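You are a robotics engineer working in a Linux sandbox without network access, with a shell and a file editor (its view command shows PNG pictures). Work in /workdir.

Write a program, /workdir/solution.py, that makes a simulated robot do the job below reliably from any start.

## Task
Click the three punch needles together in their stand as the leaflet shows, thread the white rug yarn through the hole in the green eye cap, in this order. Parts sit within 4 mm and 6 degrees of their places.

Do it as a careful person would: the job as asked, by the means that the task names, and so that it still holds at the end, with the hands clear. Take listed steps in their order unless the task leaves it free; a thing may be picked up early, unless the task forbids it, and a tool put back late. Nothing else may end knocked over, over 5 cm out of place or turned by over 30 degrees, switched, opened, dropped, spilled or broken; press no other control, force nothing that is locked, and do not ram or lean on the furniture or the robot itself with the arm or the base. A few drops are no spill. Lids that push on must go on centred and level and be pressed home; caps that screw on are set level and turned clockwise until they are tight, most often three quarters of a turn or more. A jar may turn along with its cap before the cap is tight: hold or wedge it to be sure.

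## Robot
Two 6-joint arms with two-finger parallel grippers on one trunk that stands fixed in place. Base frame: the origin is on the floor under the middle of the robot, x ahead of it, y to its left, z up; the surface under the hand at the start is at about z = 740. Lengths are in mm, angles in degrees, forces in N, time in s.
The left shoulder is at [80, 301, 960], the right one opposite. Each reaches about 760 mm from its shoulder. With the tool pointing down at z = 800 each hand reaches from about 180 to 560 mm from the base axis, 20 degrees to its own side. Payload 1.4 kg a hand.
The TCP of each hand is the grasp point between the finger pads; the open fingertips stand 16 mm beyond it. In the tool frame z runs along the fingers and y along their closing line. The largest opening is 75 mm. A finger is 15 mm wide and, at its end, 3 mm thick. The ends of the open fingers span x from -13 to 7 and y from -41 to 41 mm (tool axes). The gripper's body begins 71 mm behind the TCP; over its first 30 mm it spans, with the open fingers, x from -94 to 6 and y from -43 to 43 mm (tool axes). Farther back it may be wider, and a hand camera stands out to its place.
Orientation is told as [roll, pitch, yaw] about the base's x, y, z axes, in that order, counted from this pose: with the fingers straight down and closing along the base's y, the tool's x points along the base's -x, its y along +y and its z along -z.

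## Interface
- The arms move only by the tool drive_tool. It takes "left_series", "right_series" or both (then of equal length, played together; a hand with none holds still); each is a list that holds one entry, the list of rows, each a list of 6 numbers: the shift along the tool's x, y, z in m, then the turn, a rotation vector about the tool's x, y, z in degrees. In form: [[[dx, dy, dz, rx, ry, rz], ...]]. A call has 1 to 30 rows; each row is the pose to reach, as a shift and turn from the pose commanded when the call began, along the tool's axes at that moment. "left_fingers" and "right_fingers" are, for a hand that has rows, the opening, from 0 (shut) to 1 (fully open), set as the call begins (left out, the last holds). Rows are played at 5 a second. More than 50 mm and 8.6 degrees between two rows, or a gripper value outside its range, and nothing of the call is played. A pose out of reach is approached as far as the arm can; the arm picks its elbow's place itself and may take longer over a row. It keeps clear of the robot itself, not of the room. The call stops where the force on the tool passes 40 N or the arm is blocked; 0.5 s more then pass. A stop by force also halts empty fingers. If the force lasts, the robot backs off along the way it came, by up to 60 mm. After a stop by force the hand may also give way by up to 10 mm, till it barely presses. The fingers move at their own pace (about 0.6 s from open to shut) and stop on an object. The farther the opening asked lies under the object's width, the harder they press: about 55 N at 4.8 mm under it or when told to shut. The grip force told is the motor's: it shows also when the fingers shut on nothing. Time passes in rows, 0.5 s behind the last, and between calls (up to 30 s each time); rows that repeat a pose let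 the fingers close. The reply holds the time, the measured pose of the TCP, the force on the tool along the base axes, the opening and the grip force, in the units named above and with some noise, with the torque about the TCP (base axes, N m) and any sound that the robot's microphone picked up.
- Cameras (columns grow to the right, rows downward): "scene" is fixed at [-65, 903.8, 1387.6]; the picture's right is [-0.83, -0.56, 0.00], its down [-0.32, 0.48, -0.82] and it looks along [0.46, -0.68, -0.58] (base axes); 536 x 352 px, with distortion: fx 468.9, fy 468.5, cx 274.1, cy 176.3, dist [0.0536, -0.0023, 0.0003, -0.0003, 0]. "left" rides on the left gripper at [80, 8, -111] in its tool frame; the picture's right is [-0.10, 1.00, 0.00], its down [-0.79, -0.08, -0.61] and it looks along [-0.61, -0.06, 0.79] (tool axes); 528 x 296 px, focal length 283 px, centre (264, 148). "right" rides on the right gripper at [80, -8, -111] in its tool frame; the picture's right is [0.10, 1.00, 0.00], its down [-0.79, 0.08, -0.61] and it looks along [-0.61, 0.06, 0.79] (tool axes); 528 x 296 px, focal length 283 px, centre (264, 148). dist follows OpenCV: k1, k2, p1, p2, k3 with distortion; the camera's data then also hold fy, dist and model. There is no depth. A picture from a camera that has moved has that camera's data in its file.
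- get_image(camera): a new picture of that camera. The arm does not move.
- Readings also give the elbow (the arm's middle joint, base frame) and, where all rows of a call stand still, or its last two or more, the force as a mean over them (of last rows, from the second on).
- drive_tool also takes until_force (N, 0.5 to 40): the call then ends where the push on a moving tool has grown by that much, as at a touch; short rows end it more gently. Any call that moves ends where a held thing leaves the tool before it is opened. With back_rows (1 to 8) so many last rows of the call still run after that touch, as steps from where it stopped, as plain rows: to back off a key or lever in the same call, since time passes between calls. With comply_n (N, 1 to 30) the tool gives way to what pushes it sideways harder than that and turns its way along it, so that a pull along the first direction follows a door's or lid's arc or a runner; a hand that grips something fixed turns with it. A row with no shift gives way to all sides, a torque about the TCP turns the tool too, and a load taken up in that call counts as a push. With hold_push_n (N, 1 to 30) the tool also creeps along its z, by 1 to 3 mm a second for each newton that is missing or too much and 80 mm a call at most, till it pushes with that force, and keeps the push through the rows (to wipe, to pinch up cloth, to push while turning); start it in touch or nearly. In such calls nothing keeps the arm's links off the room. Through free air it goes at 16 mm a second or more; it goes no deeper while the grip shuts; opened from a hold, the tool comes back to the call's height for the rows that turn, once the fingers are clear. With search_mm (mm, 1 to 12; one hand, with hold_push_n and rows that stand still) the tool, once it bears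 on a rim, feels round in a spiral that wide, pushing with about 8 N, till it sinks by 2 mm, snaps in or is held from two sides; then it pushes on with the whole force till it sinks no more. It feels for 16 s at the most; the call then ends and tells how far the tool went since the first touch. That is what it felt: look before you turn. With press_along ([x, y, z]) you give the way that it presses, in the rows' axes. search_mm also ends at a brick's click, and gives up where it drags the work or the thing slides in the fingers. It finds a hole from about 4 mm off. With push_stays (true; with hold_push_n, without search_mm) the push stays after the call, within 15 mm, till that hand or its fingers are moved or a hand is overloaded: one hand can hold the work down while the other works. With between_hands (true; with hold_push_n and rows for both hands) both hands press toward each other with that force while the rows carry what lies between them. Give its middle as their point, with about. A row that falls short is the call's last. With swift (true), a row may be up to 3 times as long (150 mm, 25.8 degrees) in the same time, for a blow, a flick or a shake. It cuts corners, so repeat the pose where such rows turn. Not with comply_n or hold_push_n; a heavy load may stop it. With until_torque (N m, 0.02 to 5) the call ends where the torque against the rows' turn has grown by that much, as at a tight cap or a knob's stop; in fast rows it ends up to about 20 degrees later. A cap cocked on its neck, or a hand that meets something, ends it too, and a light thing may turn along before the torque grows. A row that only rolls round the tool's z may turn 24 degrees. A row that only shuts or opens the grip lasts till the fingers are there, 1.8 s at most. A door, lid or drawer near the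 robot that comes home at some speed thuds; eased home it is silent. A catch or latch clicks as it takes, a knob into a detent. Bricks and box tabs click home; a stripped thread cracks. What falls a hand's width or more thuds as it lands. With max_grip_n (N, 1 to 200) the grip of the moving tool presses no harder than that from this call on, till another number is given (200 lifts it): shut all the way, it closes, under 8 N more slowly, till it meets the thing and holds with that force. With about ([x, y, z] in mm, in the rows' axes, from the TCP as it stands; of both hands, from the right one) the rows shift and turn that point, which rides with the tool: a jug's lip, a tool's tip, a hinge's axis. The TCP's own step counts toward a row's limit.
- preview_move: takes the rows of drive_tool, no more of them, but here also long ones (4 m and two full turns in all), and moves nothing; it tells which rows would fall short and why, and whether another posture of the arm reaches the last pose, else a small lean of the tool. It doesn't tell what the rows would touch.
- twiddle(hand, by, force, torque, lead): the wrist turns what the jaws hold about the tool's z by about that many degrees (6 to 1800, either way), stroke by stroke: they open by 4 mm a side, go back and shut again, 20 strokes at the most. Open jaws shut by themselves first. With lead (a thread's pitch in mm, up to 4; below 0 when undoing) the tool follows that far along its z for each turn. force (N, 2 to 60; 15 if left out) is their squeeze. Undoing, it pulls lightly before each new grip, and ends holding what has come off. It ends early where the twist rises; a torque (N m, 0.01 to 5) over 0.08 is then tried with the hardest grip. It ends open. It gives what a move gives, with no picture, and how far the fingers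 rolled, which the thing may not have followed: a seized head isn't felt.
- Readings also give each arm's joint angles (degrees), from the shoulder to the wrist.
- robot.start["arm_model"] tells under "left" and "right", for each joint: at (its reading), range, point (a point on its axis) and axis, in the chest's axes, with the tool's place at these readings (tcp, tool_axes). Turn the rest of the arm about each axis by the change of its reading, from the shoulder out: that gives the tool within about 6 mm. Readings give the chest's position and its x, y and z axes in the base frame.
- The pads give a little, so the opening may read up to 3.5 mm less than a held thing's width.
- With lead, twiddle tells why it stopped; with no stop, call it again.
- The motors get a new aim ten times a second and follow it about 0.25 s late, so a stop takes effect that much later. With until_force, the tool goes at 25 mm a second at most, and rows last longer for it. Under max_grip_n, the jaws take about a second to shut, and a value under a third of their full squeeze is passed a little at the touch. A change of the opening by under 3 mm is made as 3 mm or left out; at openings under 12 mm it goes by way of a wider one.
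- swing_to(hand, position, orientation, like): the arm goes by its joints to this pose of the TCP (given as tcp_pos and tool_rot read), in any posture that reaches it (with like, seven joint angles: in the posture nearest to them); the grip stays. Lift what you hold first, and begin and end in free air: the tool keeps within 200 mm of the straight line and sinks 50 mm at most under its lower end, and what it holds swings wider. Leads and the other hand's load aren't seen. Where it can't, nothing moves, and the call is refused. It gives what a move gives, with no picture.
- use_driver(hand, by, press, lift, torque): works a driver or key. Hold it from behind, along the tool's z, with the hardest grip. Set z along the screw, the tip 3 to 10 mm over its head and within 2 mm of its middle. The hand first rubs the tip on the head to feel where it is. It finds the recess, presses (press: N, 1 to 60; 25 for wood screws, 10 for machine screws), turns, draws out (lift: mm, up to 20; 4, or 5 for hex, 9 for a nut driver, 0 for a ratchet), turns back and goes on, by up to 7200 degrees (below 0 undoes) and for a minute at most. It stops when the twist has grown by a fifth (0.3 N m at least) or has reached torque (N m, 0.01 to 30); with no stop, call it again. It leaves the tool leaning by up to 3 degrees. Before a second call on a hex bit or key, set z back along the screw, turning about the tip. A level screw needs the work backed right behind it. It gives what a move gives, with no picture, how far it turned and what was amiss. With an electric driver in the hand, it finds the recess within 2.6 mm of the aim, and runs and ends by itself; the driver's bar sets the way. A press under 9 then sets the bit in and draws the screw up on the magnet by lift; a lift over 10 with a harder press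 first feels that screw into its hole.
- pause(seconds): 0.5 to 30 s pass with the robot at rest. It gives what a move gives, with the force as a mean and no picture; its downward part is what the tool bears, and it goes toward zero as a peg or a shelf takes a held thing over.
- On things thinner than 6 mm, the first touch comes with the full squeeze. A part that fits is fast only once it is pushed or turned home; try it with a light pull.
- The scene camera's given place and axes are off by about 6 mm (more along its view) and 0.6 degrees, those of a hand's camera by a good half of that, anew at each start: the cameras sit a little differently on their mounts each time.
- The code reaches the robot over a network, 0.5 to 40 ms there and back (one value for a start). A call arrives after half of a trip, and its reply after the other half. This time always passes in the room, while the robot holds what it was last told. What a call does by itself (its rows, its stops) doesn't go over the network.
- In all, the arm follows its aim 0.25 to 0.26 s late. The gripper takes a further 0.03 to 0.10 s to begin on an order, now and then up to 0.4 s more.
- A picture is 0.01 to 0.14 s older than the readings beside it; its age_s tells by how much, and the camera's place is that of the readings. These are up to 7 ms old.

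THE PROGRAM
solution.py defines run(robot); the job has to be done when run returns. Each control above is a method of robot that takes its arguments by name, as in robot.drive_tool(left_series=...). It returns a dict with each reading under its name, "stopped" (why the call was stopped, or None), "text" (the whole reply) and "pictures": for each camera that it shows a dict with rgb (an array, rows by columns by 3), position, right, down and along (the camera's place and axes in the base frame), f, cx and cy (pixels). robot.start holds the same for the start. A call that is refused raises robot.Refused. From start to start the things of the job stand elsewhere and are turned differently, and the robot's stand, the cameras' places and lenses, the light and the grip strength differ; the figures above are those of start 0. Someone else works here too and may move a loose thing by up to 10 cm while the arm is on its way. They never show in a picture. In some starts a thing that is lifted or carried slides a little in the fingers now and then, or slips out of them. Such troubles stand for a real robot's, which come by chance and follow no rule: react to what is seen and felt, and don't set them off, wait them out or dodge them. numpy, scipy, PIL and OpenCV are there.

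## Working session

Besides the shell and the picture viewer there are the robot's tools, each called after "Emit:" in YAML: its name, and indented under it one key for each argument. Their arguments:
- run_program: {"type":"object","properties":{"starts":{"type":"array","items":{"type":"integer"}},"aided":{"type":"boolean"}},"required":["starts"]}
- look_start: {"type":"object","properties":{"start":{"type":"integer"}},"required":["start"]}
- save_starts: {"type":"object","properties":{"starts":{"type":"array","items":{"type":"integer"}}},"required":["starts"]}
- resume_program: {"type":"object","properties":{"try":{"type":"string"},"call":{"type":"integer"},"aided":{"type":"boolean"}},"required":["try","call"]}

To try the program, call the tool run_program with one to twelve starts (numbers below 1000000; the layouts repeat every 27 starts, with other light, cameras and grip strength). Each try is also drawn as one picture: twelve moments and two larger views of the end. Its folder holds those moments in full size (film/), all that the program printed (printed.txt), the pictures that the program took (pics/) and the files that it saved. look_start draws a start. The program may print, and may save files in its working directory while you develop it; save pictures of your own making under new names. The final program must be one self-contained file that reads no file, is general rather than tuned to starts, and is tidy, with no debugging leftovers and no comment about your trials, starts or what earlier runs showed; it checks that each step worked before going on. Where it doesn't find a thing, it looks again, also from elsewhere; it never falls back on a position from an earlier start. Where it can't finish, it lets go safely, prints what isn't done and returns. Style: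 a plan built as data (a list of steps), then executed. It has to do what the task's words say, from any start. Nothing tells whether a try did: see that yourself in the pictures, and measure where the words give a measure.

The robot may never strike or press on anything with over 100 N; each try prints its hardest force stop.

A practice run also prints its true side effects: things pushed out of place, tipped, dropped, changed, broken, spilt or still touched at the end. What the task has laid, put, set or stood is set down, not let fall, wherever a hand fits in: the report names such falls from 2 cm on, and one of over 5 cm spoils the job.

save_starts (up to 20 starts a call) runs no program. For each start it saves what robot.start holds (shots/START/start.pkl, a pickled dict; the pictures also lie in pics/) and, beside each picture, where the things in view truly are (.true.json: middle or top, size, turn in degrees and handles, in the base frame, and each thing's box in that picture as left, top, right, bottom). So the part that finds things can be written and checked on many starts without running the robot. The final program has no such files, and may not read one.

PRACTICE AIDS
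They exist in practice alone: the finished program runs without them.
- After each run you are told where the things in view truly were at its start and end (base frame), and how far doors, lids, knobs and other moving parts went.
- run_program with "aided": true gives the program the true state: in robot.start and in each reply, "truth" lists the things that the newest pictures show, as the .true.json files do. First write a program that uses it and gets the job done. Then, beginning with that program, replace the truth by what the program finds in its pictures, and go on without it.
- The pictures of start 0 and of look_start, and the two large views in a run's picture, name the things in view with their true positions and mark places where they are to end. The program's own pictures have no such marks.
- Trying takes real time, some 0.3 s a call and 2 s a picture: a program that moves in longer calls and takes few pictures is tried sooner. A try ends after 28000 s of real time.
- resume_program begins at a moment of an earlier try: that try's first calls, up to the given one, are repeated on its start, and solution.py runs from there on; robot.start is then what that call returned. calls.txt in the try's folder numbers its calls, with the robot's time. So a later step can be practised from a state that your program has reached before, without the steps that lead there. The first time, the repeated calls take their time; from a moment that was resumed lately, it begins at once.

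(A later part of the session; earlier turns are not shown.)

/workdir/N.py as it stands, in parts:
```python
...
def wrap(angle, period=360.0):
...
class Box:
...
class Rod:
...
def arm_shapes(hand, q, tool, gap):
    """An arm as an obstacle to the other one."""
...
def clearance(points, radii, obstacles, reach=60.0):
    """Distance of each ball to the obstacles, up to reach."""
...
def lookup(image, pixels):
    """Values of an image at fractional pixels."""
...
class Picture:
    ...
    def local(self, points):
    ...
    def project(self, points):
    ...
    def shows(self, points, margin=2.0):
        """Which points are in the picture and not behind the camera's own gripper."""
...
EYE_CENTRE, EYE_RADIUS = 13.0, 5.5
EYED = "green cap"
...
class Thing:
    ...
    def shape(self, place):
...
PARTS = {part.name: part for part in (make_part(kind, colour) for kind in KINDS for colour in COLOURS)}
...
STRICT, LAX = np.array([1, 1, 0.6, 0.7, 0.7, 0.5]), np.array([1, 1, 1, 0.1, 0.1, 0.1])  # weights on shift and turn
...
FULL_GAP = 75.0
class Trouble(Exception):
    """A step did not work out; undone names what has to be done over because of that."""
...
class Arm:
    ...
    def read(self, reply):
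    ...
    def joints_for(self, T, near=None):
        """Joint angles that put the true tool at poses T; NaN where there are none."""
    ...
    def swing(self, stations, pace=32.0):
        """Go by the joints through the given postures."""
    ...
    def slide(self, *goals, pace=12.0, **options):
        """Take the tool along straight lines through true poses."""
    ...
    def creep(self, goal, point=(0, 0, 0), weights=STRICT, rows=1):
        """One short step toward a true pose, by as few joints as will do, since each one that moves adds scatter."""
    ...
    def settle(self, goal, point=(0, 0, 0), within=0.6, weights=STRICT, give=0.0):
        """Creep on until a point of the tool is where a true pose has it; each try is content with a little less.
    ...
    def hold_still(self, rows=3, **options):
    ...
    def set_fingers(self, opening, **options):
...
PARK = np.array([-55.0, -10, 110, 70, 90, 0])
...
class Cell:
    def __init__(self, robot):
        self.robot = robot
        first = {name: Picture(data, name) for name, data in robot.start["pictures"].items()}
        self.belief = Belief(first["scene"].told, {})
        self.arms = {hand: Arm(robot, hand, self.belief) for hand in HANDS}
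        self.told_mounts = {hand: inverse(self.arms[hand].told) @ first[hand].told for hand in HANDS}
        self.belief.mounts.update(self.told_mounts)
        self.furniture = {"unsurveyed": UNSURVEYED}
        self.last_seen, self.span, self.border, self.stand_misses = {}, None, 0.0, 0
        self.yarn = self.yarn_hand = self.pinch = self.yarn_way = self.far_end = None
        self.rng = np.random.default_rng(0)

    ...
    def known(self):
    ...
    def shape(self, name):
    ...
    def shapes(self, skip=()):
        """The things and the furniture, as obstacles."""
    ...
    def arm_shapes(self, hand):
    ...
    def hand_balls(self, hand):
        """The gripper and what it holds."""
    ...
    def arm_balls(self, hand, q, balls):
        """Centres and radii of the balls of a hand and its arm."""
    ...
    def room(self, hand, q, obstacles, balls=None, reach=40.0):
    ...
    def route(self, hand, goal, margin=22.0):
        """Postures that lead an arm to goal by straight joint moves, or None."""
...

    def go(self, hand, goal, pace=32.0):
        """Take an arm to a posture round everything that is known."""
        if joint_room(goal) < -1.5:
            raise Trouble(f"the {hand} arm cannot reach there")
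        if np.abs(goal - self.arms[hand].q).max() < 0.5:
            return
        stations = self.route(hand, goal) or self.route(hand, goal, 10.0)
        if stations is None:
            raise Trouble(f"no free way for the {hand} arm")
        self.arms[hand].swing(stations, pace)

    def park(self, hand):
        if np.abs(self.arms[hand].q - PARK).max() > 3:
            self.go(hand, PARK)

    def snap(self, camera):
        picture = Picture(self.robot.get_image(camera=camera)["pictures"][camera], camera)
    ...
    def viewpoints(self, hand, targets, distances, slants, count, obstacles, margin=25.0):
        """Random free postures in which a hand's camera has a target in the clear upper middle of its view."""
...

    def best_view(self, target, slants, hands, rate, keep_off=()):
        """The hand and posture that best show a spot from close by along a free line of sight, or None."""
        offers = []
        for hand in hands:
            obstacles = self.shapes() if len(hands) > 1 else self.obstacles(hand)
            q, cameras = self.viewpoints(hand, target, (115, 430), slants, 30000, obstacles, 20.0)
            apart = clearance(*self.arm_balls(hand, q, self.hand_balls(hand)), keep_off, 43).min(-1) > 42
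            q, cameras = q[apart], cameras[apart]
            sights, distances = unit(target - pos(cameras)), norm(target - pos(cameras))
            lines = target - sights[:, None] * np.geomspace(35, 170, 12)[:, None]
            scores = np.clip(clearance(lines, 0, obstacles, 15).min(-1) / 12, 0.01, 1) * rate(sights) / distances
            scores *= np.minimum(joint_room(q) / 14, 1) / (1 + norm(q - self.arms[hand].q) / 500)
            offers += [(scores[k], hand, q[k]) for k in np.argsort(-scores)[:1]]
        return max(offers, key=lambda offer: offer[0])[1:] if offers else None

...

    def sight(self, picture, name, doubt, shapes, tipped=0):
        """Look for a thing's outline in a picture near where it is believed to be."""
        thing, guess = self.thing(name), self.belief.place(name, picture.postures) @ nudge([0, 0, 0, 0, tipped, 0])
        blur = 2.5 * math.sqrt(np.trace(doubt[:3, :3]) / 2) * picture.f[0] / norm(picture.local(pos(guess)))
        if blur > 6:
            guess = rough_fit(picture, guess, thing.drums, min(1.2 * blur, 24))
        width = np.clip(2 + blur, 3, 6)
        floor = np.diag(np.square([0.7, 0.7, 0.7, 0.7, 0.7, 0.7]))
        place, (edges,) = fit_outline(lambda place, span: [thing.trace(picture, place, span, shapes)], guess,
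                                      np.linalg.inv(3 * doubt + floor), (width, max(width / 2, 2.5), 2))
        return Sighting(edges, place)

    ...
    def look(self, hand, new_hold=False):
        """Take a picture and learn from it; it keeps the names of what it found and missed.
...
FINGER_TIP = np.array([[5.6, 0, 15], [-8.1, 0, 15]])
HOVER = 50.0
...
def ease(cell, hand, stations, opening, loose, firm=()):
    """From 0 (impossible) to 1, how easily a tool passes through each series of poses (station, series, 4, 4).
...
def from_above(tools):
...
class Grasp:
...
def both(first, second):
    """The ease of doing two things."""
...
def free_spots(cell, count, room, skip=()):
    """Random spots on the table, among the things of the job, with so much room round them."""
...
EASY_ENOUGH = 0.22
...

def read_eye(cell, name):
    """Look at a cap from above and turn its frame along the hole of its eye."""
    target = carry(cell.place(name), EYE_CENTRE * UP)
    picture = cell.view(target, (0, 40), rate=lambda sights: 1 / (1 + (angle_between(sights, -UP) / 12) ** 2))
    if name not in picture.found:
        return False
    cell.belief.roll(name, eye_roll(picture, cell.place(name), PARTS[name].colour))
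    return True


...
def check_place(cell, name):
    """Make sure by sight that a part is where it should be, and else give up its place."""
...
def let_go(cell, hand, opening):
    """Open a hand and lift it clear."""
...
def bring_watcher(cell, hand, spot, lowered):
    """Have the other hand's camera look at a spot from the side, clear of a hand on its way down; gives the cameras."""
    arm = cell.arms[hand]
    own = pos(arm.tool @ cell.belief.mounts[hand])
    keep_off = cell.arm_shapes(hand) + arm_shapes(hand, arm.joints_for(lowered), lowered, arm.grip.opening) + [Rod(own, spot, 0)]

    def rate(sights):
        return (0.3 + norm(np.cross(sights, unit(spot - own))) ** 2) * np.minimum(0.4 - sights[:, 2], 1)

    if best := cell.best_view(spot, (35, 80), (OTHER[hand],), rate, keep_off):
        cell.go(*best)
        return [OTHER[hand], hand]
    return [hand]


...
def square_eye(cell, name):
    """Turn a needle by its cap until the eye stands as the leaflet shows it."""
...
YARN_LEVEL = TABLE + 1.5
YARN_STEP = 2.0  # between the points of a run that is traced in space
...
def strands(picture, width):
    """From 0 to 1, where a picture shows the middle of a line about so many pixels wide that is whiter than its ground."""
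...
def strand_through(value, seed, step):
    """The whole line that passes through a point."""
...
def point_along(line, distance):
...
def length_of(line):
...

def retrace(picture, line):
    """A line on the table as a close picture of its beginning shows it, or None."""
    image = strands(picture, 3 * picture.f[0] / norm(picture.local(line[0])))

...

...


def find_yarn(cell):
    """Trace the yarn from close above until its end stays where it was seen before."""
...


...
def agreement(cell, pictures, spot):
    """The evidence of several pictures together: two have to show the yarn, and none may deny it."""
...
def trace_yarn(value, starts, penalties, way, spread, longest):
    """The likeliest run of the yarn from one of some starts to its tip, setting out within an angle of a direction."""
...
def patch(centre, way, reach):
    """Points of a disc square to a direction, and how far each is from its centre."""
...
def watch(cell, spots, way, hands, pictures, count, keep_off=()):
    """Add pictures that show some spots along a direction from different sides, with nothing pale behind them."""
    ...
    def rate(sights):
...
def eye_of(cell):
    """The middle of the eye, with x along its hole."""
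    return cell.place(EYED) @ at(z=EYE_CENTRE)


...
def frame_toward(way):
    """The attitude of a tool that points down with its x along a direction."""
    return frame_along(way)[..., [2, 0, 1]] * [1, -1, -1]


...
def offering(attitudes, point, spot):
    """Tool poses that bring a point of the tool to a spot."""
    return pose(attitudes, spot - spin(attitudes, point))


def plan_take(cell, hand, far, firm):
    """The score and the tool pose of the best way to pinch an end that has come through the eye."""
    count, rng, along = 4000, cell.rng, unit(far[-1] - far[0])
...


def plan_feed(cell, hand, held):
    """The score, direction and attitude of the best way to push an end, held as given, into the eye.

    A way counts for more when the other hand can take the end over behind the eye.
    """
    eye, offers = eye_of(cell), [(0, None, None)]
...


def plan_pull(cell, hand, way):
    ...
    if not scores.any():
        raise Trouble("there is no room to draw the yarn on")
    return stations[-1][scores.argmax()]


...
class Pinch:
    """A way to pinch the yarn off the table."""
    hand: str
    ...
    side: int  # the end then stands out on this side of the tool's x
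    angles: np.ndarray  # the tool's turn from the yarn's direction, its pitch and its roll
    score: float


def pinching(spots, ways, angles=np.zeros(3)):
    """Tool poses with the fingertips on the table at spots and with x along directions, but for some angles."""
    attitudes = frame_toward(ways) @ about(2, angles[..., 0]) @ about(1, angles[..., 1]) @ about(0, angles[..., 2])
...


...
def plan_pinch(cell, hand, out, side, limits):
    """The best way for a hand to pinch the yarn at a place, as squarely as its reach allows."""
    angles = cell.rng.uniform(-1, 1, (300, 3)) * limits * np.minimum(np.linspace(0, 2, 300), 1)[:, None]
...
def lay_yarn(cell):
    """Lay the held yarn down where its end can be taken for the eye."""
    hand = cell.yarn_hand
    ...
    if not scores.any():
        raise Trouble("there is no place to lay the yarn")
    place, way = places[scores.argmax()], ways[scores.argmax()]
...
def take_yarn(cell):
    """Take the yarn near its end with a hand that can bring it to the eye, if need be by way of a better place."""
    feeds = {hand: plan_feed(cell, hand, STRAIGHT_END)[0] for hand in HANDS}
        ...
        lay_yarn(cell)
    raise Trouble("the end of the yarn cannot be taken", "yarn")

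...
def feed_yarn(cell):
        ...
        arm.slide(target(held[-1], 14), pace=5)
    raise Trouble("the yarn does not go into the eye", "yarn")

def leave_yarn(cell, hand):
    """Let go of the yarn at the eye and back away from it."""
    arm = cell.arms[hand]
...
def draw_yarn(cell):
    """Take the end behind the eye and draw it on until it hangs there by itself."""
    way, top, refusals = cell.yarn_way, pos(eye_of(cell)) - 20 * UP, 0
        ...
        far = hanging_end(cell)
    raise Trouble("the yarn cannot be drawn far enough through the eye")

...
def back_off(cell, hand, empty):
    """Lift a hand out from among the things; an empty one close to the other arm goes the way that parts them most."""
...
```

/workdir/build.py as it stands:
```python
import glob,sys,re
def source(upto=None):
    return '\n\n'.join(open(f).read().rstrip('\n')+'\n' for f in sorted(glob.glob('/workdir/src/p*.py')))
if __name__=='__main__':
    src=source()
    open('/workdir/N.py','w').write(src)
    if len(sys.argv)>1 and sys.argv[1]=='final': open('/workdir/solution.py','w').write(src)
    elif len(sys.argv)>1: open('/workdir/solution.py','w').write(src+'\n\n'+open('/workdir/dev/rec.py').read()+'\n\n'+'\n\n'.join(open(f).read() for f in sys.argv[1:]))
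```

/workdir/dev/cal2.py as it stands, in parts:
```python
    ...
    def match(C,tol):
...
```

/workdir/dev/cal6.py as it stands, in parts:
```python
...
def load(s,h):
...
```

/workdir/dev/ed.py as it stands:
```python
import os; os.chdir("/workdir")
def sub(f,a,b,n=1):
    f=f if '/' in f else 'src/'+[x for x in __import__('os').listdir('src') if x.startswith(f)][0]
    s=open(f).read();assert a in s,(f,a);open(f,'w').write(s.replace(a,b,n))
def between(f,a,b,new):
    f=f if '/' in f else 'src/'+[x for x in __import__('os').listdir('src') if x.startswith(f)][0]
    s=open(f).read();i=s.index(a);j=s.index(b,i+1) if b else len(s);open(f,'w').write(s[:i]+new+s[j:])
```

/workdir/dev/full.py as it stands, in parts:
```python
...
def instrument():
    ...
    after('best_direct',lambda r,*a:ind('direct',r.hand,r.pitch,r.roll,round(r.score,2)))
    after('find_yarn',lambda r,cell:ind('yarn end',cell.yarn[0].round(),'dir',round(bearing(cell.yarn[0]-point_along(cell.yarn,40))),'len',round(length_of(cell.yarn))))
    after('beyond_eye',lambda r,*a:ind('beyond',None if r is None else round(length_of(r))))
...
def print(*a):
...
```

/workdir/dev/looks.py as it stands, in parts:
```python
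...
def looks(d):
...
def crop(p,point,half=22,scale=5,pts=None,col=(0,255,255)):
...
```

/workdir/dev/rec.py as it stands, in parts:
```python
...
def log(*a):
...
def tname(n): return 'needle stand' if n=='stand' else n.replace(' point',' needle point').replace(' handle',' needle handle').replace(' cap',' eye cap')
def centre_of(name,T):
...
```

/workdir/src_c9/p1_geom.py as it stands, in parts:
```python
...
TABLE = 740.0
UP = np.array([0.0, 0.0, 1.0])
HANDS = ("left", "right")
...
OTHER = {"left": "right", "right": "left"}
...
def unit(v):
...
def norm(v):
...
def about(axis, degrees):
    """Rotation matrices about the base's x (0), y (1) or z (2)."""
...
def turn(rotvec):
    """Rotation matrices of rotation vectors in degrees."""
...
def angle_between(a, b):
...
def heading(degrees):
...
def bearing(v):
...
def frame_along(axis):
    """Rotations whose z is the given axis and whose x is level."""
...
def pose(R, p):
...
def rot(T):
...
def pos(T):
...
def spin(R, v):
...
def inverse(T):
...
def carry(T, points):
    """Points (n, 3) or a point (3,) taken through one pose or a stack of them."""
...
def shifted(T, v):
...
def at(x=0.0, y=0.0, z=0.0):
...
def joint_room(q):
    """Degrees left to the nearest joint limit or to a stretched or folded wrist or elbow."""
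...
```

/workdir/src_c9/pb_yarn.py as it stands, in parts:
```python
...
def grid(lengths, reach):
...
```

View /workdir/v/m.png

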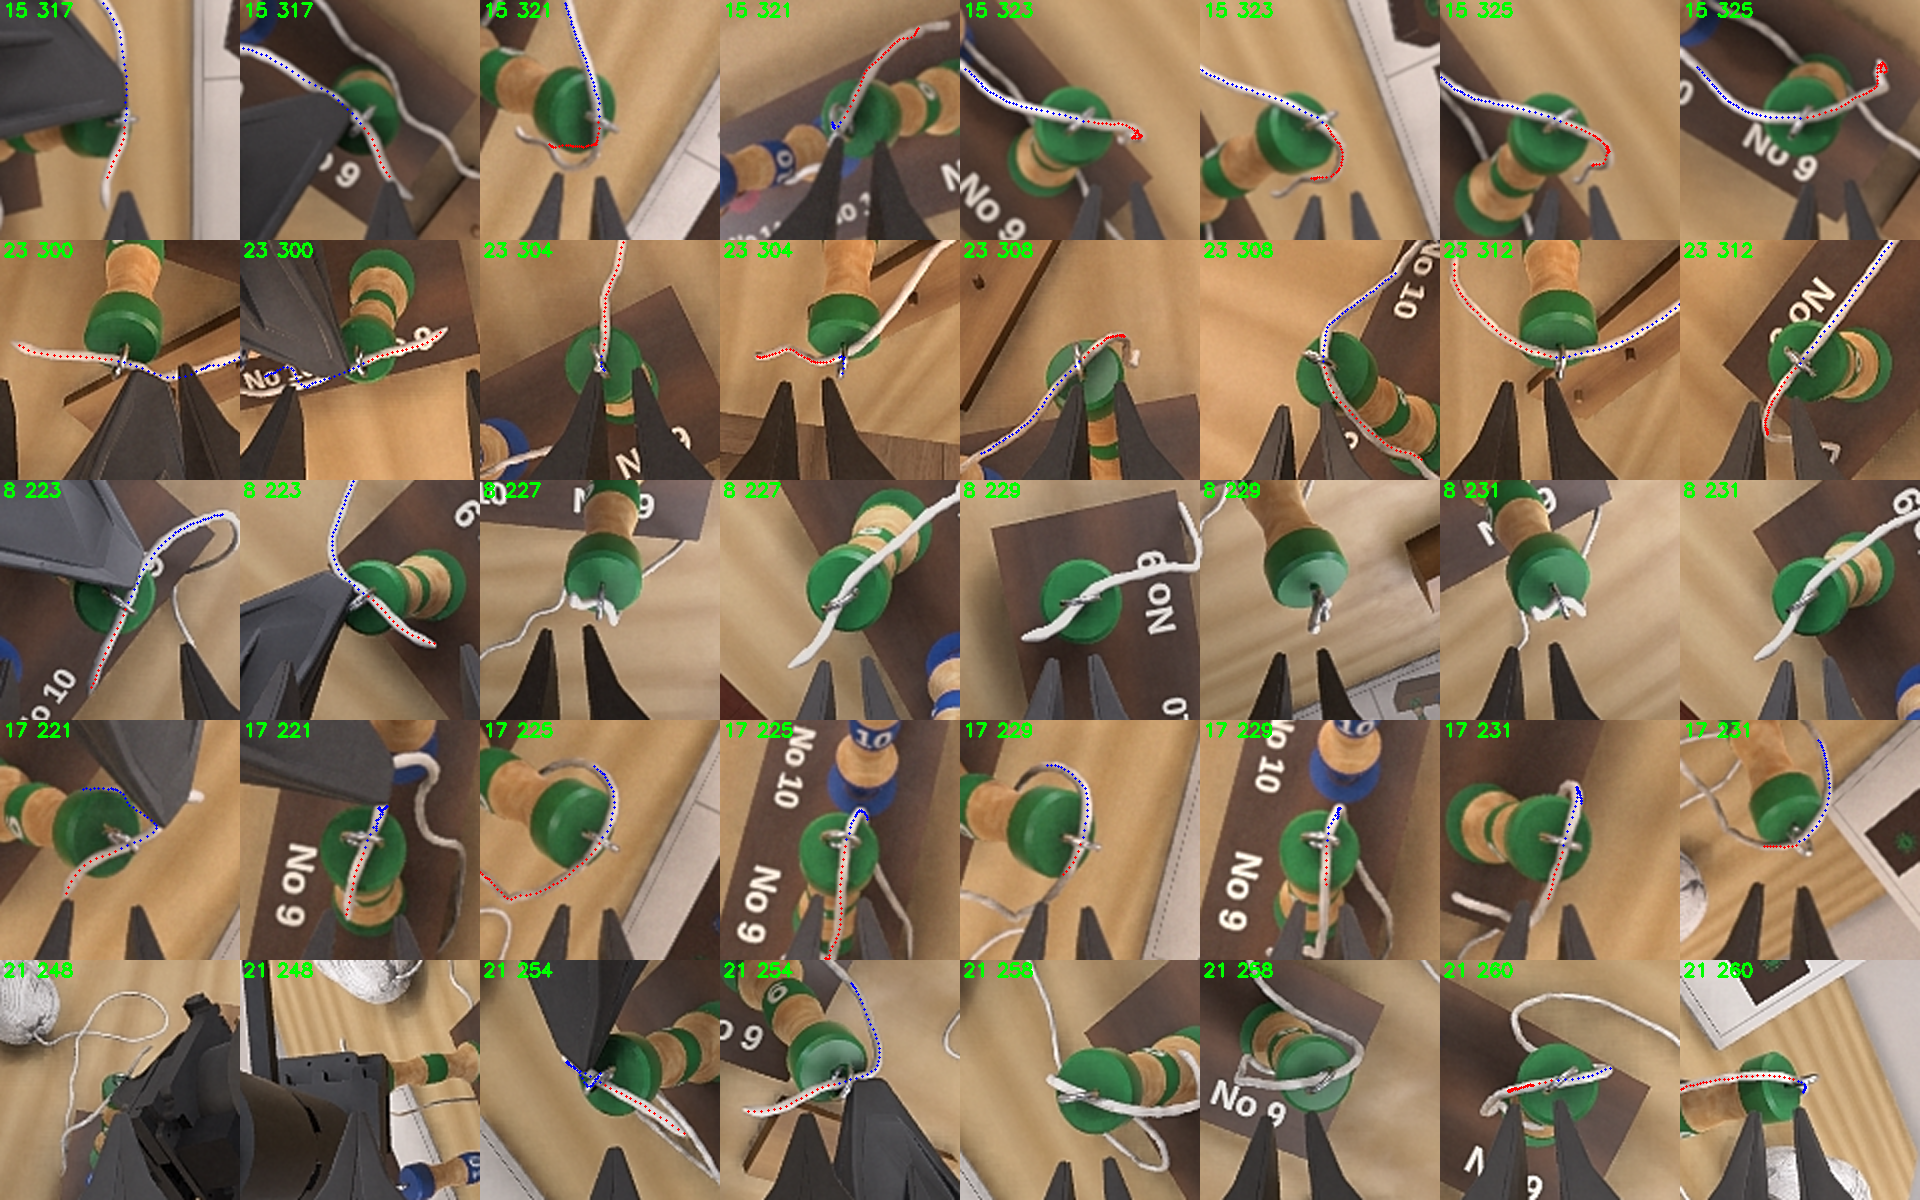

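```bash
cd /workdir && export OMP_NUM_THREADS=1 OPENBLAS_NUM_THREADS=1 && cat > src/pc_thread.py <<'E'
# ---------------------------------------------------------------- taking the yarn off the table

YARN_OUT, YARN_OPENING = 38.0, 14.0  # how much of its end stands out before the fingers, and their opening round it
SQUARE, ASKEW = np.array([10, 13, 12]), np.array([40, 32, 18])  # limits to the angles of a pinch: for threading, for moving the yarn


def frame_toward(way):
    """The attitude of a tool that points down with its x along a direction."""
    return frame_along(way)[..., [2, 0, 1]] * [1, -1, -1]


def offering(attitudes, point, spot):
    """Tool poses that bring a point of the tool to a spot."""
    return pose(attitudes, spot - spin(attitudes, point))


def pinching(spots, ways, angles=np.zeros(3)):
    """Tool poses with the fingertips on the table at spots and with x along directions, but for some angles."""
    attitudes = frame_toward(ways) @ about(2, angles[..., 0]) @ about(1, angles[..., 1]) @ about(0, angles[..., 2])
    rise, bank = attitudes[..., 2, :1], attitudes[..., 2, 1:2]
    toward_low_corner = np.clip(20 * rise, -5, 5)
    lift = 0.5 + 7 * np.abs(rise) - toward_low_corner * rise + (YARN_OPENING / 2 + 3) * np.abs(bank)
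    return offering(attitudes, FINGER_TIP.mean(0) - toward_low_corner * [1, 0, 0], spots * [1, 1, 0] + (TABLE + lift) * UP)


def yarn_root(angles):
    """In the tool frame, where pinched yarn leaves the fingers, with x along it and z up from the table."""
    return inverse(pinching(np.zeros(3), heading(0), angles * [1, 1, 0]) @ pose(about(0, angles[2]), np.zeros(3))) @ at(8, 0, YARN_LEVEL)


STRAIGHT_END = carry(yarn_root(np.zeros(3)), np.arange(0, YARN_OUT, YARN_STEP)[:, None] * [1, 0, 0])


@dataclass
class Pinch:
    """A way to pinch the yarn off the table."""
    hand: str
    out: float  # how far from its end
    side: int  # the end then stands out on this side of the tool's x
    angles: np.ndarray  # the tool's turn from the yarn's direction, its pitch and its roll
    score: float


def pinch_at(line, out, side, angles):
    front, back = point_along(line, [out, out + 14])
    return pinching((front + back) / 2, side * (front - back), angles)


def pinch_ease(cell, hand, tools):
    return np.minimum(ease(cell, hand, from_above(shifted(tools, 3.5 * UP)), YARN_OPENING, cell.shapes()) / 0.6, 1)


def plan_pinch(cell, hand, out, side, limits):
    """The best way for a hand to pinch the yarn at a place, as squarely as its reach allows."""
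    angles = cell.rng.uniform(-1, 1, (300, 3)) * limits * np.minimum(np.linspace(0, 2, 300), 1)[:, None]
    scores = pinch_ease(cell, hand, pinch_at(cell.yarn, out, side, angles)) / (1 + norm(angles / [40, 16, 16]) ** 2)
    return Pinch(hand, out, side, angles[scores.argmax()], scores.max())


def held_end(cell, pictures, flat=False):
    """The yarn from the fingers to its tip, in the tool frame; flat says that it lies as it did on the table."""
    tool = cell.arms[cell.yarn_hand].tool
    root = tool @ yarn_root(cell.pinch.angles)
    seen = agreement(cell, pictures, carry(root, [15, 0, 0]))

    def value(points):
        return seen(points) - flat * ((points - pos(root)) @ rot(root)[:, 2] / 5) ** 2

    starts, off = patch(pos(root), rot(root)[:, 0], 3)
    return carry(inverse(tool), trace_yarn(value, starts, 0.15 * off**2, rot(root)[:, 0], 45, 1.8 * YARN_OUT))


def pinch_yarn(cell, pinch):
    """Pinch the yarn off the table; tells whether it has come along."""
    hand, arm, tips = pinch.hand, cell.arms[pinch.hand], FINGER_TIP.mean(0)

    def target(height):
        return shifted(pinch_at(cell.yarn, pinch.out, pinch.side, pinch.angles), height * UP)

    cell.park(OTHER[hand])
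    arm.set_fingers(YARN_OPENING)
    cell.go(hand, arm.joints_for(target(35)))
    cell.yarn = realign(cell.look(hand), cell.yarn, pinch.out)
    arm.slide(target(7))
    arm.settle(target(6), tips, 1.2)
    arm.hold_still(3)
    free = arm.force[2]
    for height in (3, 1, -0.5, -2, -3.5, -5, -6.5, -8, -10):
        arm.creep(target(height), tips, rows=3)
        arm.hold_still(3)
        if height < 0 and arm.force[2] > max(4.5, free + 2):
            break
    arm.set_fingers(0)
    arm.hold_still(2)
    cell.yarn_hand, cell.pinch = hand, pinch
    arm.slide(target(HOVER))
    first = cell.look(hand)
    arm.slide(max((arm.tool @ at(0, side, -10) for side in (-15, 15)),
                  key=lambda tool: np.nan_to_num(cell.room(hand, arm.joints_for(tool), cell.obstacles(hand)), nan=-99)))
    second = cell.look(hand)
    first.place = second.place  # only what has come along with the hand shows alike in both
    cell.held = held_end(cell, [first, second], True)
    if length_of(cell.held) < 7:
        arm.slide(target(8))
        arm.bumps.append(arm.tool)
        cell.yarn_hand = None
        let_go(cell, hand, YARN_OPENING)
    return cell.yarn_hand is not None


def lay_yarn(cell):
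    """Lay the held yarn down where its end can be taken for the eye."""
    hand, skein = cell.yarn_hand, pos(cell.furniture["skein"][0].place)
    arm, spots = cell.arms[hand], free_spots(cell, 4000, 55)
    ways = heading(bearing(spots - skein) + cell.rng.uniform(-75, 75, len(spots)))
    places = pinching(spots, cell.pinch.side * ways, cell.pinch.angles * [0, 1, 0])
    feeds = {other: plan_feed(cell, other, STRAIGHT_END)[0] for other in HANDS}
    scores = np.max([both(pinch_ease(cell, other, pinching(spots, ways)), feeds[other]) for other in HANDS], 0) + 0.02
    for drawn in (0, -50):
        scores = np.minimum(scores, pinch_ease(cell, hand, shifted(places, drawn * ways)))
    scores /= 1 + (norm(spots - skein) / 450) ** 6 + norm(spots - pos(arm.tool)) / 1000
    if not scores.any():
        raise Trouble("there is no place to lay the yarn")
    place, way = places[scores.argmax()], ways[scores.argmax()]
    cell.go(hand, arm.joints_for(shifted(place, HOVER * UP - 50 * way)), 20.0)
    arm.slide(shifted(place, 8 * UP - 50 * way), shifted(place, 4 * UP))
    cell.yarn_hand, cell.yarn = None, spots[scores.argmax()] * [1, 1, 0] + YARN_LEVEL * UP + np.arange(YARN_OUT + 7, -40, -4)[:, None] * way
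    let_go(cell, hand, YARN_OPENING)


def fit_to_feed(held):
    return 0.6 * YARN_OUT < length_of(held) < 1.6 * YARN_OUT and norm(held[-1] - held[0]) > 0.75 * length_of(held)


def take_yarn(cell):
    """Take the yarn near its end with a hand that can bring it to the eye, if need be by way of a better place."""
    if cell.yarn_hand or cell.threaded is not None:
        return
    feeds = {hand: plan_feed(cell, hand, STRAIGHT_END)[0] for hand in HANDS}
    for relays_left in (3, 2, 1, 0):
        find_yarn(cell)
        pinch = max((plan_pinch(cell, hand, YARN_OUT, 1, SQUARE) for hand in HANDS), key=lambda way: both(way.score, feeds[way.hand]))
        direct = both(pinch.score, feeds[pinch.hand]) > (min(EASY_ENOUGH, 0.6 * max(feeds.values())) if relays_left else 0)
        if not direct:
            outs = [YARN_OUT] + [out for out in (70, 110, 160, 220) if out + 20 < length_of(cell.yarn)]
            pinch = max((plan_pinch(cell, *way, ASKEW) for way in itertools.product(HANDS, outs, (1, -1))),
                        key=lambda way: min(way.score, 0.6) / (way.out + 30))
        if pinch.score <= 0:
            break
        if pinch_yarn(cell, pinch):
            if direct and fit_to_feed(cell.held):
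                return
            lay_yarn(cell)
    raise Trouble("the end of the yarn cannot be taken")


# ---------------------------------------------------------------- threading the eye

YARN_PAD = np.array([-2.0, 0, 10])  # where the fingers take an end that stands free
STAND_OFF = 20.0  # the held end is looked at so far before the eye
ENOUGH_THROUGH, WANTED_THROUGH = 42.0, 64.0


def eye_of(cell):
    """The middle of the eye, with x along its hole."""
    return cell.place(EYED) @ at(z=EYE_CENTRE)


def eye_shapes(cell):
    return [cell.shape(EYED), Box(eye_of(cell), np.array([2.0, 2 * EYE_RADIUS + 2, 2 * EYE_RADIUS + 2]))]


def scatter_about(rng, frames, limits, count):
    """Random attitudes, turned from frames about their z, y and x in turn by at most the limits."""
    z, y, x = (rng.uniform(-1, 1, (count, 3)) * limits).T
    return frames @ about(2, z) @ about(1, y) @ about(0, x)


def slant_of(attitudes, held, way):
    """How far the tip of a held end and the whole of it point off a direction."""
    tip, whole = (angle_between(spin(attitudes, held[-1] - held[k]), way) for k in (-5, 0))
    return np.hypot(0.8 * tip, 0.6 * whole)


def plan_feed(cell, hand, held):
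    """The score, direction and attitude of the best way to push an end, held as given, into the eye.

    Yarn that comes from the side of its skein turns the needle least.
    """
    eye, offers = eye_of(cell), [(0, None, None)]
    from_skein = unit((pos(eye) - pos(cell.furniture["skein"][0].place)) * [1, 1, 0])
    for way in (rot(eye)[:, 0], -rot(eye)[:, 0]):
        attitudes = scatter_about(cell.rng, frame_toward(way), (45, 40, 125), 6000)
        attitudes = attitudes[slant_of(attitudes, held, way) < 35]
        inside = offering(attitudes, held[2], pos(eye))
        stations = np.array([offering(attitudes, held[-1], pos(eye) - STAND_OFF * way), inside, inside @ at(-4, 0, -30)])
        scores = ease(cell, hand, stations, 3.0, cell.shapes([EYED]), eye_shapes(cell)) * (0.65 + 0.35 * way @ from_skein)
        scores *= np.minimum(1 - attitudes[:, 2, 2] / 1.3, 1) / (1 + (slant_of(attitudes, held, way) / 20) ** 2)
        offers += [(scores[k], way, attitudes[k]) for k in np.argsort(-scores)[:1]]
    return max(offers, key=lambda offer: offer[0])


def feed_yarn(cell):
    """Push the held end into the eye as far as the fingers can go, and leave it there."""
    if cell.threaded is not None:
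        return
    hand = cell.yarn_hand
    arm, watcher, way, attitude = cell.arms[hand], OTHER[hand], None, None

    def target(point, before):
        return offering(attitude, point, pos(eye_of(cell)) - before * way)

    def measure(spots):
        inside = target(cell.held[2], 0)
        keep_off, pictures = arm_shapes(hand, arm.joints_for(inside), inside, 0), [cell.look(hand)]
        for count in (2, 1):
            pictures = watch(cell, carry(arm.tool, spots), way, (watcher,), pictures, count, keep_off)
            if abs(length_of(seen := held_end(cell, pictures)) - length_of(cell.held)) < 7:
                break
        return seen

    for _ in range(5):
        if way is None or slant_of(attitude, cell.held, way) > 35:
            _, way, attitude = plan_feed(cell, hand, cell.held)
            if way is None:
                break
            cell.park(watcher)
            cell.go(hand, arm.joints_for(shifted(target(cell.held[-1], STAND_OFF), 15 * UP)), 20.0)
        cell.look(hand)
        arm.slide(target(cell.held[-1], STAND_OFF))
        held = cell.held = measure(cell.held[[2, len(cell.held) // 2, -1]])
        if not fit_to_feed(held):
            break
        if slant_of(attitude, held, way) > 35:
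            continue
        arm.settle(target(held[-1], 4), held[-1], 0.9, LAX)
        for point in (*held[-2:3:-3], held[2]):
            arm.creep(target(point, 0), point, LAX, 5)
        ahead = carry(inverse(pose(frame_toward(way), pos(eye_of(cell)))), carry(arm.tool, measure(held[[4, len(held) // 2, -1]])))
        if ahead[-1, 0] > 0.4 * length_of(held) and norm(ahead - [3, 0, 0]).min() < 5:
            cell.threaded = way
            return leave_yarn(cell)
        arm.slide(target(held[-1], STAND_OFF), pace=5)
        way = None if read_eye(cell, EYED, (watcher,)) else way
    cell.park(watcher)
    lay_yarn(cell)
    raise Trouble("the yarn does not go into the eye")


def leave_yarn(cell):
    """Let go of the yarn at the eye and back away from it."""
    hand, arm = cell.yarn_hand, cell.arms[cell.yarn_hand]
    arm.set_fingers(8)
    cell.yarn_hand = None
    arm.slide(arm.tool @ at(-3, 0, -27), pace=5)
    back_off(cell, hand)
    cell.park(hand)


def through_eye(cell, pictures):
    """The runs of yarn from the eye to its tip and toward its skein; None unless it passes through the hole."""
    eye = pos(eye_of(cell)) - 1.5 * UP
    value = agreement(cell, pictures, eye)
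    starts = 1.5 * np.array([cell for cell in itertools.product(range(-2, 3), repeat=3) if np.dot(cell, cell) < 6])
    first = trace_yarn(value, eye + starts, 0.03 * norm(starts) ** 2, cell.threaded, 90, 70)
    if len(first) < 5:
        return None
    runs = [first, trace_yarn(value, first[:1], np.zeros(1), first[0] - first[3], 30, 70)]
    if len(runs[1]) < 5 or norm(runs[0][4] - runs[1][4]) < 13 or norm((runs[0][4] + runs[1][4]) / 2 - eye) > 5:
        return None
    return sorted(runs, key=lambda run: -unit(run[4] - run[0]) @ cell.threaded - 0.8 * (length_of(run) < 50))


def hanging_end(cell):
    """The end of the yarn behind the eye, once no hand holds it; the arms keep off both runs from then on."""
    way, pictures = cell.threaded, []
    for count, across in ((3, way), (2, np.cross(UP, way)), (3, way)):
        spots = pos(eye_of(cell)) + np.array([[-10], [10], [25]]) * way
        pictures = watch(cell, spots, across, HANDS, pictures, count)
        if runs := through_eye(cell, pictures[-3:]) or len(pictures) > 3 and through_eye(cell, pictures):
            for name, run in zip(("yarn end", "yarn"), runs):
                cell.furniture[name] = [Rod(start, end, 2) for start, end in zip(run[3::4], [*run[7::4], run[-1]])]
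            return runs[0]
    if not any(EYED in picture.found for picture in pictures):
        check_place(cell, EYED)
    cell.threaded = None
    cell.furniture.update({"yarn end": [], "yarn": []})
    raise Trouble("the yarn is not in the eye")


def plan_take(cell, hand, far):
    """The score and the tool pose of the best way to pinch an end that has come through the eye."""
    count, rng = 4000, cell.rng
    spots = rng.integers(3, min(len(far) - 1, 18), count)
    along = unit(far[spots + 1] - far[spots - 2])
    attitudes = scatter_about(rng, scatter_about(rng, frame_toward(along), (0, 0, 100), count), (30, 65, 0), count)
    tools = offering(attitudes @ about(2, rng.choice([0, 180], count)), YARN_PAD, far[spots])
    stations = np.array([tools @ at(z=-30), tools, shifted(tools, 15 * cell.threaded)])
    scores = ease(cell, hand, stations, YARN_OPENING, cell.shapes([EYED, "yarn end"]), eye_shapes(cell))
    scores *= np.minimum(1, (len(far) - 1 - spots) * YARN_STEP / 7) * (1 - np.abs(np.sum(attitudes[..., 1] * along, -1)))
    return scores.max(), tools[scores.argmax()]


def plan_pull(cell, hand, wanted):
    """The end pose of the best way for a pinching hand to draw the yarn on by a length, along the hole if it can."""
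    count, rng, tool, eye = 2500, cell.rng, cell.arms[hand].tool, pos(eye_of(cell))
    aside, slope, share = rng.uniform(-70, 70, count), rng.uniform(-0.8, 0.2, count), rng.uniform(0.2, 1, count)
    pad, bend = carry(tool, YARN_PAD), rng.normal(size=(count, 3)) * 20
    ends = eye + (norm(pad - eye) + share * wanted)[:, None] * unit(heading(bearing(cell.threaded) + aside) + slope[:, None] * UP)
    stations = [offering(turn(f * bend) @ rot(tool), YARN_PAD, pad + f * (ends - pad)) for f in (0.3, 0.6, 1)]
    scores = ease(cell, hand, np.array([*stations, stations[-1] @ at(z=-25)]), 6.0, cell.shapes([EYED, "yarn", "yarn end"]), eye_shapes(cell))
    scores *= share**2 / (1 + (aside / 40) ** 2 + (slope + 0.3) ** 2 + (norm(bend) / 100) ** 2)
    if not scores.any():
        raise Trouble("there is no room to draw the yarn on")
    return stations[-1][scores.argmax()]


def draw_yarn(cell):
    """Take the end behind the eye and draw it on until it hangs there by itself."""
    for _ in range(4):
        far = hanging_end(cell)
        if length_of(far) > ENOUGH_THROUGH:
            return
        (score, tool), hand = max(((plan_take(cell, hand, far), hand) for hand in HANDS), key=lambda offer: offer[0][0])
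        if score <= 0:
            square_eye(cell, EYED)
            continue
        arm, grasp = cell.arms[hand], inverse(eye_of(cell)) @ tool
        cell.park(OTHER[hand])
        arm.set_fingers(YARN_OPENING)
        cell.go(hand, arm.joints_for(tool @ at(z=-30)))
        for short in (10, 0):
            cell.look(hand)
            arm.slide(eye_of(cell) @ grasp @ at(z=-short), pace=5)
        arm.settle(eye_of(cell) @ grasp, YARN_PAD, 1.2, LAX)
        arm.set_fingers(0)
        cell.yarn_hand = hand
        arm.slide(plan_pull(cell, hand, WANTED_THROUGH - length_of(far)), pace=4)
        leave_yarn(cell)
    raise Trouble("the yarn cannot be drawn far enough through the eye")


def check_yarn(cell):
    """See that the yarn still hangs in the eye."""
    if length_of(hanging_end(cell)) < 0.75 * ENOUGH_THROUGH:
        raise Trouble("the yarn has slid back")
E
python3 - <<'E'
import sys;sys.path.insert(0,'/workdir/dev')
from ed import *
between('pb','def retrace','def find_yarn','''def plain_evidence(picture, spot):
    """A function that tells from 0 to 1 how well a picture shows yarn at points near a spot on the table."""
    image = strands(picture, 3 * picture.f[0] / norm(picture.local(spot)))
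    return lambda points: lookup(image, picture.project(points)) * picture.shows(points)


def realign(picture, line, distance):
    """A line on the table, shifted onto the yarn that a close picture shows round a distance along it."""
    shifts = np.array(list(itertools.product(range(-12, 13), range(-12, 13), [0])))
    stretch = point_along(line, distance + np.arange(-24, 25, 2.0))
    fits = plain_evidence(picture, stretch[12])(stretch + shifts[:, None]).mean(-1)
    return line + shifts[np.argmax(fits / (1 + norm(shifts) / 30) - 0.1 * shifts.any(-1))]


def retrace(picture, line):
    """A line on the table as a close picture of its beginning shows it, or None."""
    near, seed, far = point_along(realign(picture, line, 27), [15, 27, 40])
    found = strand_through(plain_evidence(picture, seed), seed, 1.5)
    if length_of(found) < 35:
        return None
    k = norm(found - seed).argmin()
    found = found if np.gradient(found, axis=0)[k] @ (far - near) > 0 else found[::-1]
    return np.vstack([found, line[norm(line - found[-1]).argmin() + 2:]]) if norm(line - found[-1]).min() < 8 else found


''')
sub('p7','self.yarn = self.yarn_hand = self.pinch = self.yarn_way = self.far_end = None','''self.yarn = None  # its line on the table, from the free end on
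        self.yarn_hand = self.pinch = self.held = None  # who holds it, how, and the shape of the end before the fingers
        self.threaded = None  # the direction in which it passes through the eye''')
between('p7','    def go(self','    def park','''    def go(self, hand, goal, pace=32.0):
        """Take an arm to a posture round everything that is known."""
        if not joint_room(goal) > -1.5:
            raise Trouble(f"the {hand} arm cannot reach there")
        if not self.get_to(hand, goal, pace):
            raise Trouble(f"no free way for the {hand} arm")

    def get_to(self, hand, goal, pace=32.0):
        """The same, but tells whether there was a way."""
        if np.abs(goal - self.arms[hand].q).max() < 0.5:
            return True
        if stations := self.route(hand, goal) or self.route(hand, goal, 10.0):
            self.arms[hand].swing(stations, pace)
        return bool(stations)

''')
between('p7','    def best_view','    def sight(self','''    def bring_camera(self, target, slants, hands, rate, keep_off=()):
        """Bring a camera close to a spot, with a free line of sight; gives its hand, or None.

        rate weighs the lines of sight. With both hands to choose from, the other one is parked.
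        """
        offers = []
        for hand in hands:
            parked = arm_shapes(OTHER[hand], PARK, self.belief.tool(OTHER[hand], PARK), FULL_GAP)
            obstacles = self.shapes() + parked if len(hands) > 1 else self.obstacles(hand)
            q, cameras = self.viewpoints(hand, target, (115, 430), slants, 30000, obstacles, 20.0)
            apart = clearance(*self.arm_balls(hand, q, self.hand_balls(hand)), keep_off, 43).min(-1) > 42
            q, cameras = q[apart], cameras[apart]
            sights, distances = unit(target - pos(cameras)), norm(target - pos(cameras))
            lines = target - sights[:, None] * np.geomspace(35, 170, 12)[:, None]
            scores = np.clip(clearance(lines, 0, obstacles, 15).min(-1) / 12, 0.01, 1) * rate(sights) / distances
            scores *= np.minimum(joint_room(q) / 14, 1) / (1 + norm(q - self.arms[hand].q) / 500)
            offers += [(scores[k], hand, q[k]) for k in np.argsort(-scores)[:4]]
        for _, hand, q in sorted(offers, key=lambda offer: -offer[0]):
            if len(hands) > 1:
                self.park(OTHER[hand])
            if self.get_to(hand, q):
                return hand
        return None

    def view(self, target, slants, hands=HANDS, rate=lambda sights: 1, keep_off=()):
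        """Look at a spot from close by."""
        for angles in (slants, (0, 80)):
            if hand := self.bring_camera(target, angles, hands, rate, keep_off):
                return self.look(hand)
        raise Trouble("no camera can be brought near")

''')
sub('pa','''    if best := cell.best_view(spot, (35, 80), (OTHER[hand],), rate, keep_off):
        cell.go(*best)
        return [OTHER[hand], hand]
    return [hand]
''','''    return [OTHER[hand], hand] if cell.bring_camera(spot, (35, 80), (OTHER[hand],), rate, keep_off) else [hand]
''')
sub('pa','def read_eye(cell, name):','def read_eye(cell, name, hands=HANDS):')
sub('pa','cell.view(target, (0, 40), rate=lambda sights: 1 / (1','cell.view(target, (0, 40), hands, lambda sights: 1 / (1')
E
grep -n "best_view\|far_end\|yarn_way" src/*.py; grep -n "def joint_room" -A5 src/p1_geom.py; python3 build.py && cd dev && python3 - <<'E'
from ck import *
print(yarn_root(np.zeros(3)),yarn_root(np.array([10,13,12])),sep='\n')
E
cat t_eyes.py
```

```text
src/pd_plan.py:77:    if cell.yarn_hand == hand and cell.far_end is not None:
src/pd_plan.py:118:            undone = {getattr(trouble, "undone", None), "yarn" if cell.far_end is None else None} - {None}
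211:def joint_room(q):
212-    """Degrees left to the nearest joint limit or to a stretched or folded wrist or elbow."""
213-    low = np.maximum(JOINT_LOW, [-110, -60, 27, -88, 8, -118])
214-    high = np.minimum(JOINT_HIGH, [110, 118, 170, 88, 172, 118])
215-    return np.nan_to_num(np.minimum((q - low) * [1, 1, 0.5, 1, 1, 1], high - q).min(-1), nan=-99.0)
[[ 1.    0.    0.    6.75]
 [-0.   -1.    0.   -0.  ]
 [ 0.    0.   -1.   14.  ]
 [ 0.    0.    0.    1.  ]]
[[ 0.96 -0.17  0.22  2.03]
 [-0.12 -0.97 -0.2   2.04]
 [ 0.25  0.17 -0.95 16.28]
 [ 0.    0.    0.    1.  ]]
from ck import *
d=sys.argv[1];ks=[int(x) for x in sys.argv[2:]];ims=[]
for k,n,cell,p,T in looks(d):
    if k in ks:
        P=cell.belief.place(EYED,p.postures);c=carry(P,13*UP);h=int(np.clip(24*p.f[0]/norm(p.local(c)),16,70))
        im=cv2.resize(crop(p,c,h,4),(300,300),interpolation=cv2.INTER_AREA);cv2.putText(im,f"{k} {T['green eye cap']['yaw']:.0f} d{norm(p.local(c)):.0f}" if 'green eye cap' in T else str(k),(4,20),0,.6,(0,255,255),2);ims.append(im)
    if k>max(ks): break
plot.grid(ims,5,'/workdir/v/m.png')
```

```bash
cd /workdir && export OMP_NUM_THREADS=1 OPENBLAS_NUM_THREADS=1 && python3 - <<'E'
import sys;sys.path.insert(0,'/workdir/dev')
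from ed import *
between('pc','def yarn_root','@dataclass','''def yarn_root(pitch):
    """In the tool frame, where pinched yarn leaves the fingers, with x along it and z up from the table."""
    return inverse(pinching(np.zeros(3), heading(0), np.array([0, pitch, 0]))) @ at(8, 0, YARN_LEVEL)


STRAIGHT_END = carry(yarn_root(0), np.arange(0, YARN_OUT, YARN_STEP)[:, None] * [1, 0, 0])


''')
sub('pc','yarn_root(cell.pinch.angles)','yarn_root(cell.pinch.angles[1])')
E
python3 build.py; cat > dev/t_roll.py <<'E'
from ck import *
import sys,re
# collect the pictures in which eyes were read, with the truth
out=[]
for d in sorted(glob.glob('/workdir/runs/03[3-9]_start*')+glob.glob('/workdir/runs/04*_start*')):
    d=os.path.basename(d)
    if not os.path.exists(f'/workdir/runs/{d}/looks.pkl'): continue
    L=open(f'/workdir/runs/{d}/log.txt').read().split('\n');want={};yarn=False
    for k,l in enumerate(L):
        yarn|='>feed_yarn' in l
        if (m:=re.match(r' *>read_eye (\w+ cap)',l)) and (n:=re.match(r' *look (\d+)',L[k+1])): want[int(n[1])]=(m[1],yarn)
    if not want: continue
    try:
      for k,n,cell,p,T in looks(d):
        if k in want and want[k][0] in cell.known() and tname(want[k][0]) in T and 'needle stand' in T:
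            name=want[k][0];p.place=p.after;P=cell.belief.place(name,p.postures)
            if norm(centre_of(name,P)-T[tname(name)]['centre'])>30 or T[tname(name)]['tilt']>8: continue
            s=cell.sight(p,name,np.diag(np.square([1.5,1.5,1.5,1,1,1])),[])
            P=pose(rot(P),pos(p.place@s.relative))
            truth=wrap(T[tname(name)]['yaw']-T['needle stand']['yaw']+bearing(rot(cell.place('stand'))[:,0])-bearing(rot(P)[:,0]),180)
            u=np.round(p.project(carry(P,13*UP))).astype(int);lo=np.maximum(u-60,0)
            p.rgb=p.rgb[lo[1]:lo[1]+120,lo[0]:lo[0]+120].copy();p.centre=p.centre-lo;p.maps={};p.screens=[]
            out.append((d,k,name,want[k][1],p,P,truth))
    except Exception as e: print(d,e)
pickle.dump(out,open('/workdir/v/rolls.pkl','wb'));print(len(out),sum(o[3] for o in out))
E
cd dev && time python3 t_roll.py && cat > t_roll2.py <<'E'
from ck import *
import N
D=pickle.load(open('/workdir/v/rolls.pkl','rb'))
def test(fn,show=False):
    e=np.array([wrap(fn(p,P,PARTS[n].colour)-t,180) for d,k,n,y,p,P,t in D]);Y=np.array([o[3] for o in D])
    print('plain n',(~Y).sum(),'rms',np.sqrt(np.mean(np.minimum(e[~Y]**2,100))).round(2),'>4',(abs(e[~Y])>4).sum(),'yarn',e[Y].round(0).astype(int).tolist())
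    if show:
        ims=[]
        for (d,k,n,y,p,P,t),x in zip(D,e):
            if y or abs(x)>4:
                c=carry(P,13*UP);h=int(np.clip(15*p.f[0]/norm(p.local(c)),10,58));im=cv2.resize(crop(p,c,h,4),(200,200),interpolation=cv2.INTER_AREA);cv2.putText(im,f'{d[1:3]}_{d[9:]} {k} {x:.0f}',(3,16),0,.55,(0,255,255),2);ims.append(im)
        plot.grid(ims[:54],9,'/workdir/v/m.png')
if __name__=='__main__': test(eye_roll,True)
E
python3 t_roll2.py
```

```text
220 46
plain n 174 rms 1.33 >4 1 yarn [-3, -3, -5, -1, 1, 0, 0, -3, -2, -2, 2, -1, -2, 2, 0, 1, 0, -2, 70, 71, 72, 71, -2, -3, -2, 1, 1, 3, 0, 0, 0, -3, 1, 0, -10, -10, -10, -8, -8, -8, -8, -8, -8, 0, 1, 5]
real	0m12.196s
user	0m10.101s
sys	0m1.752s
```

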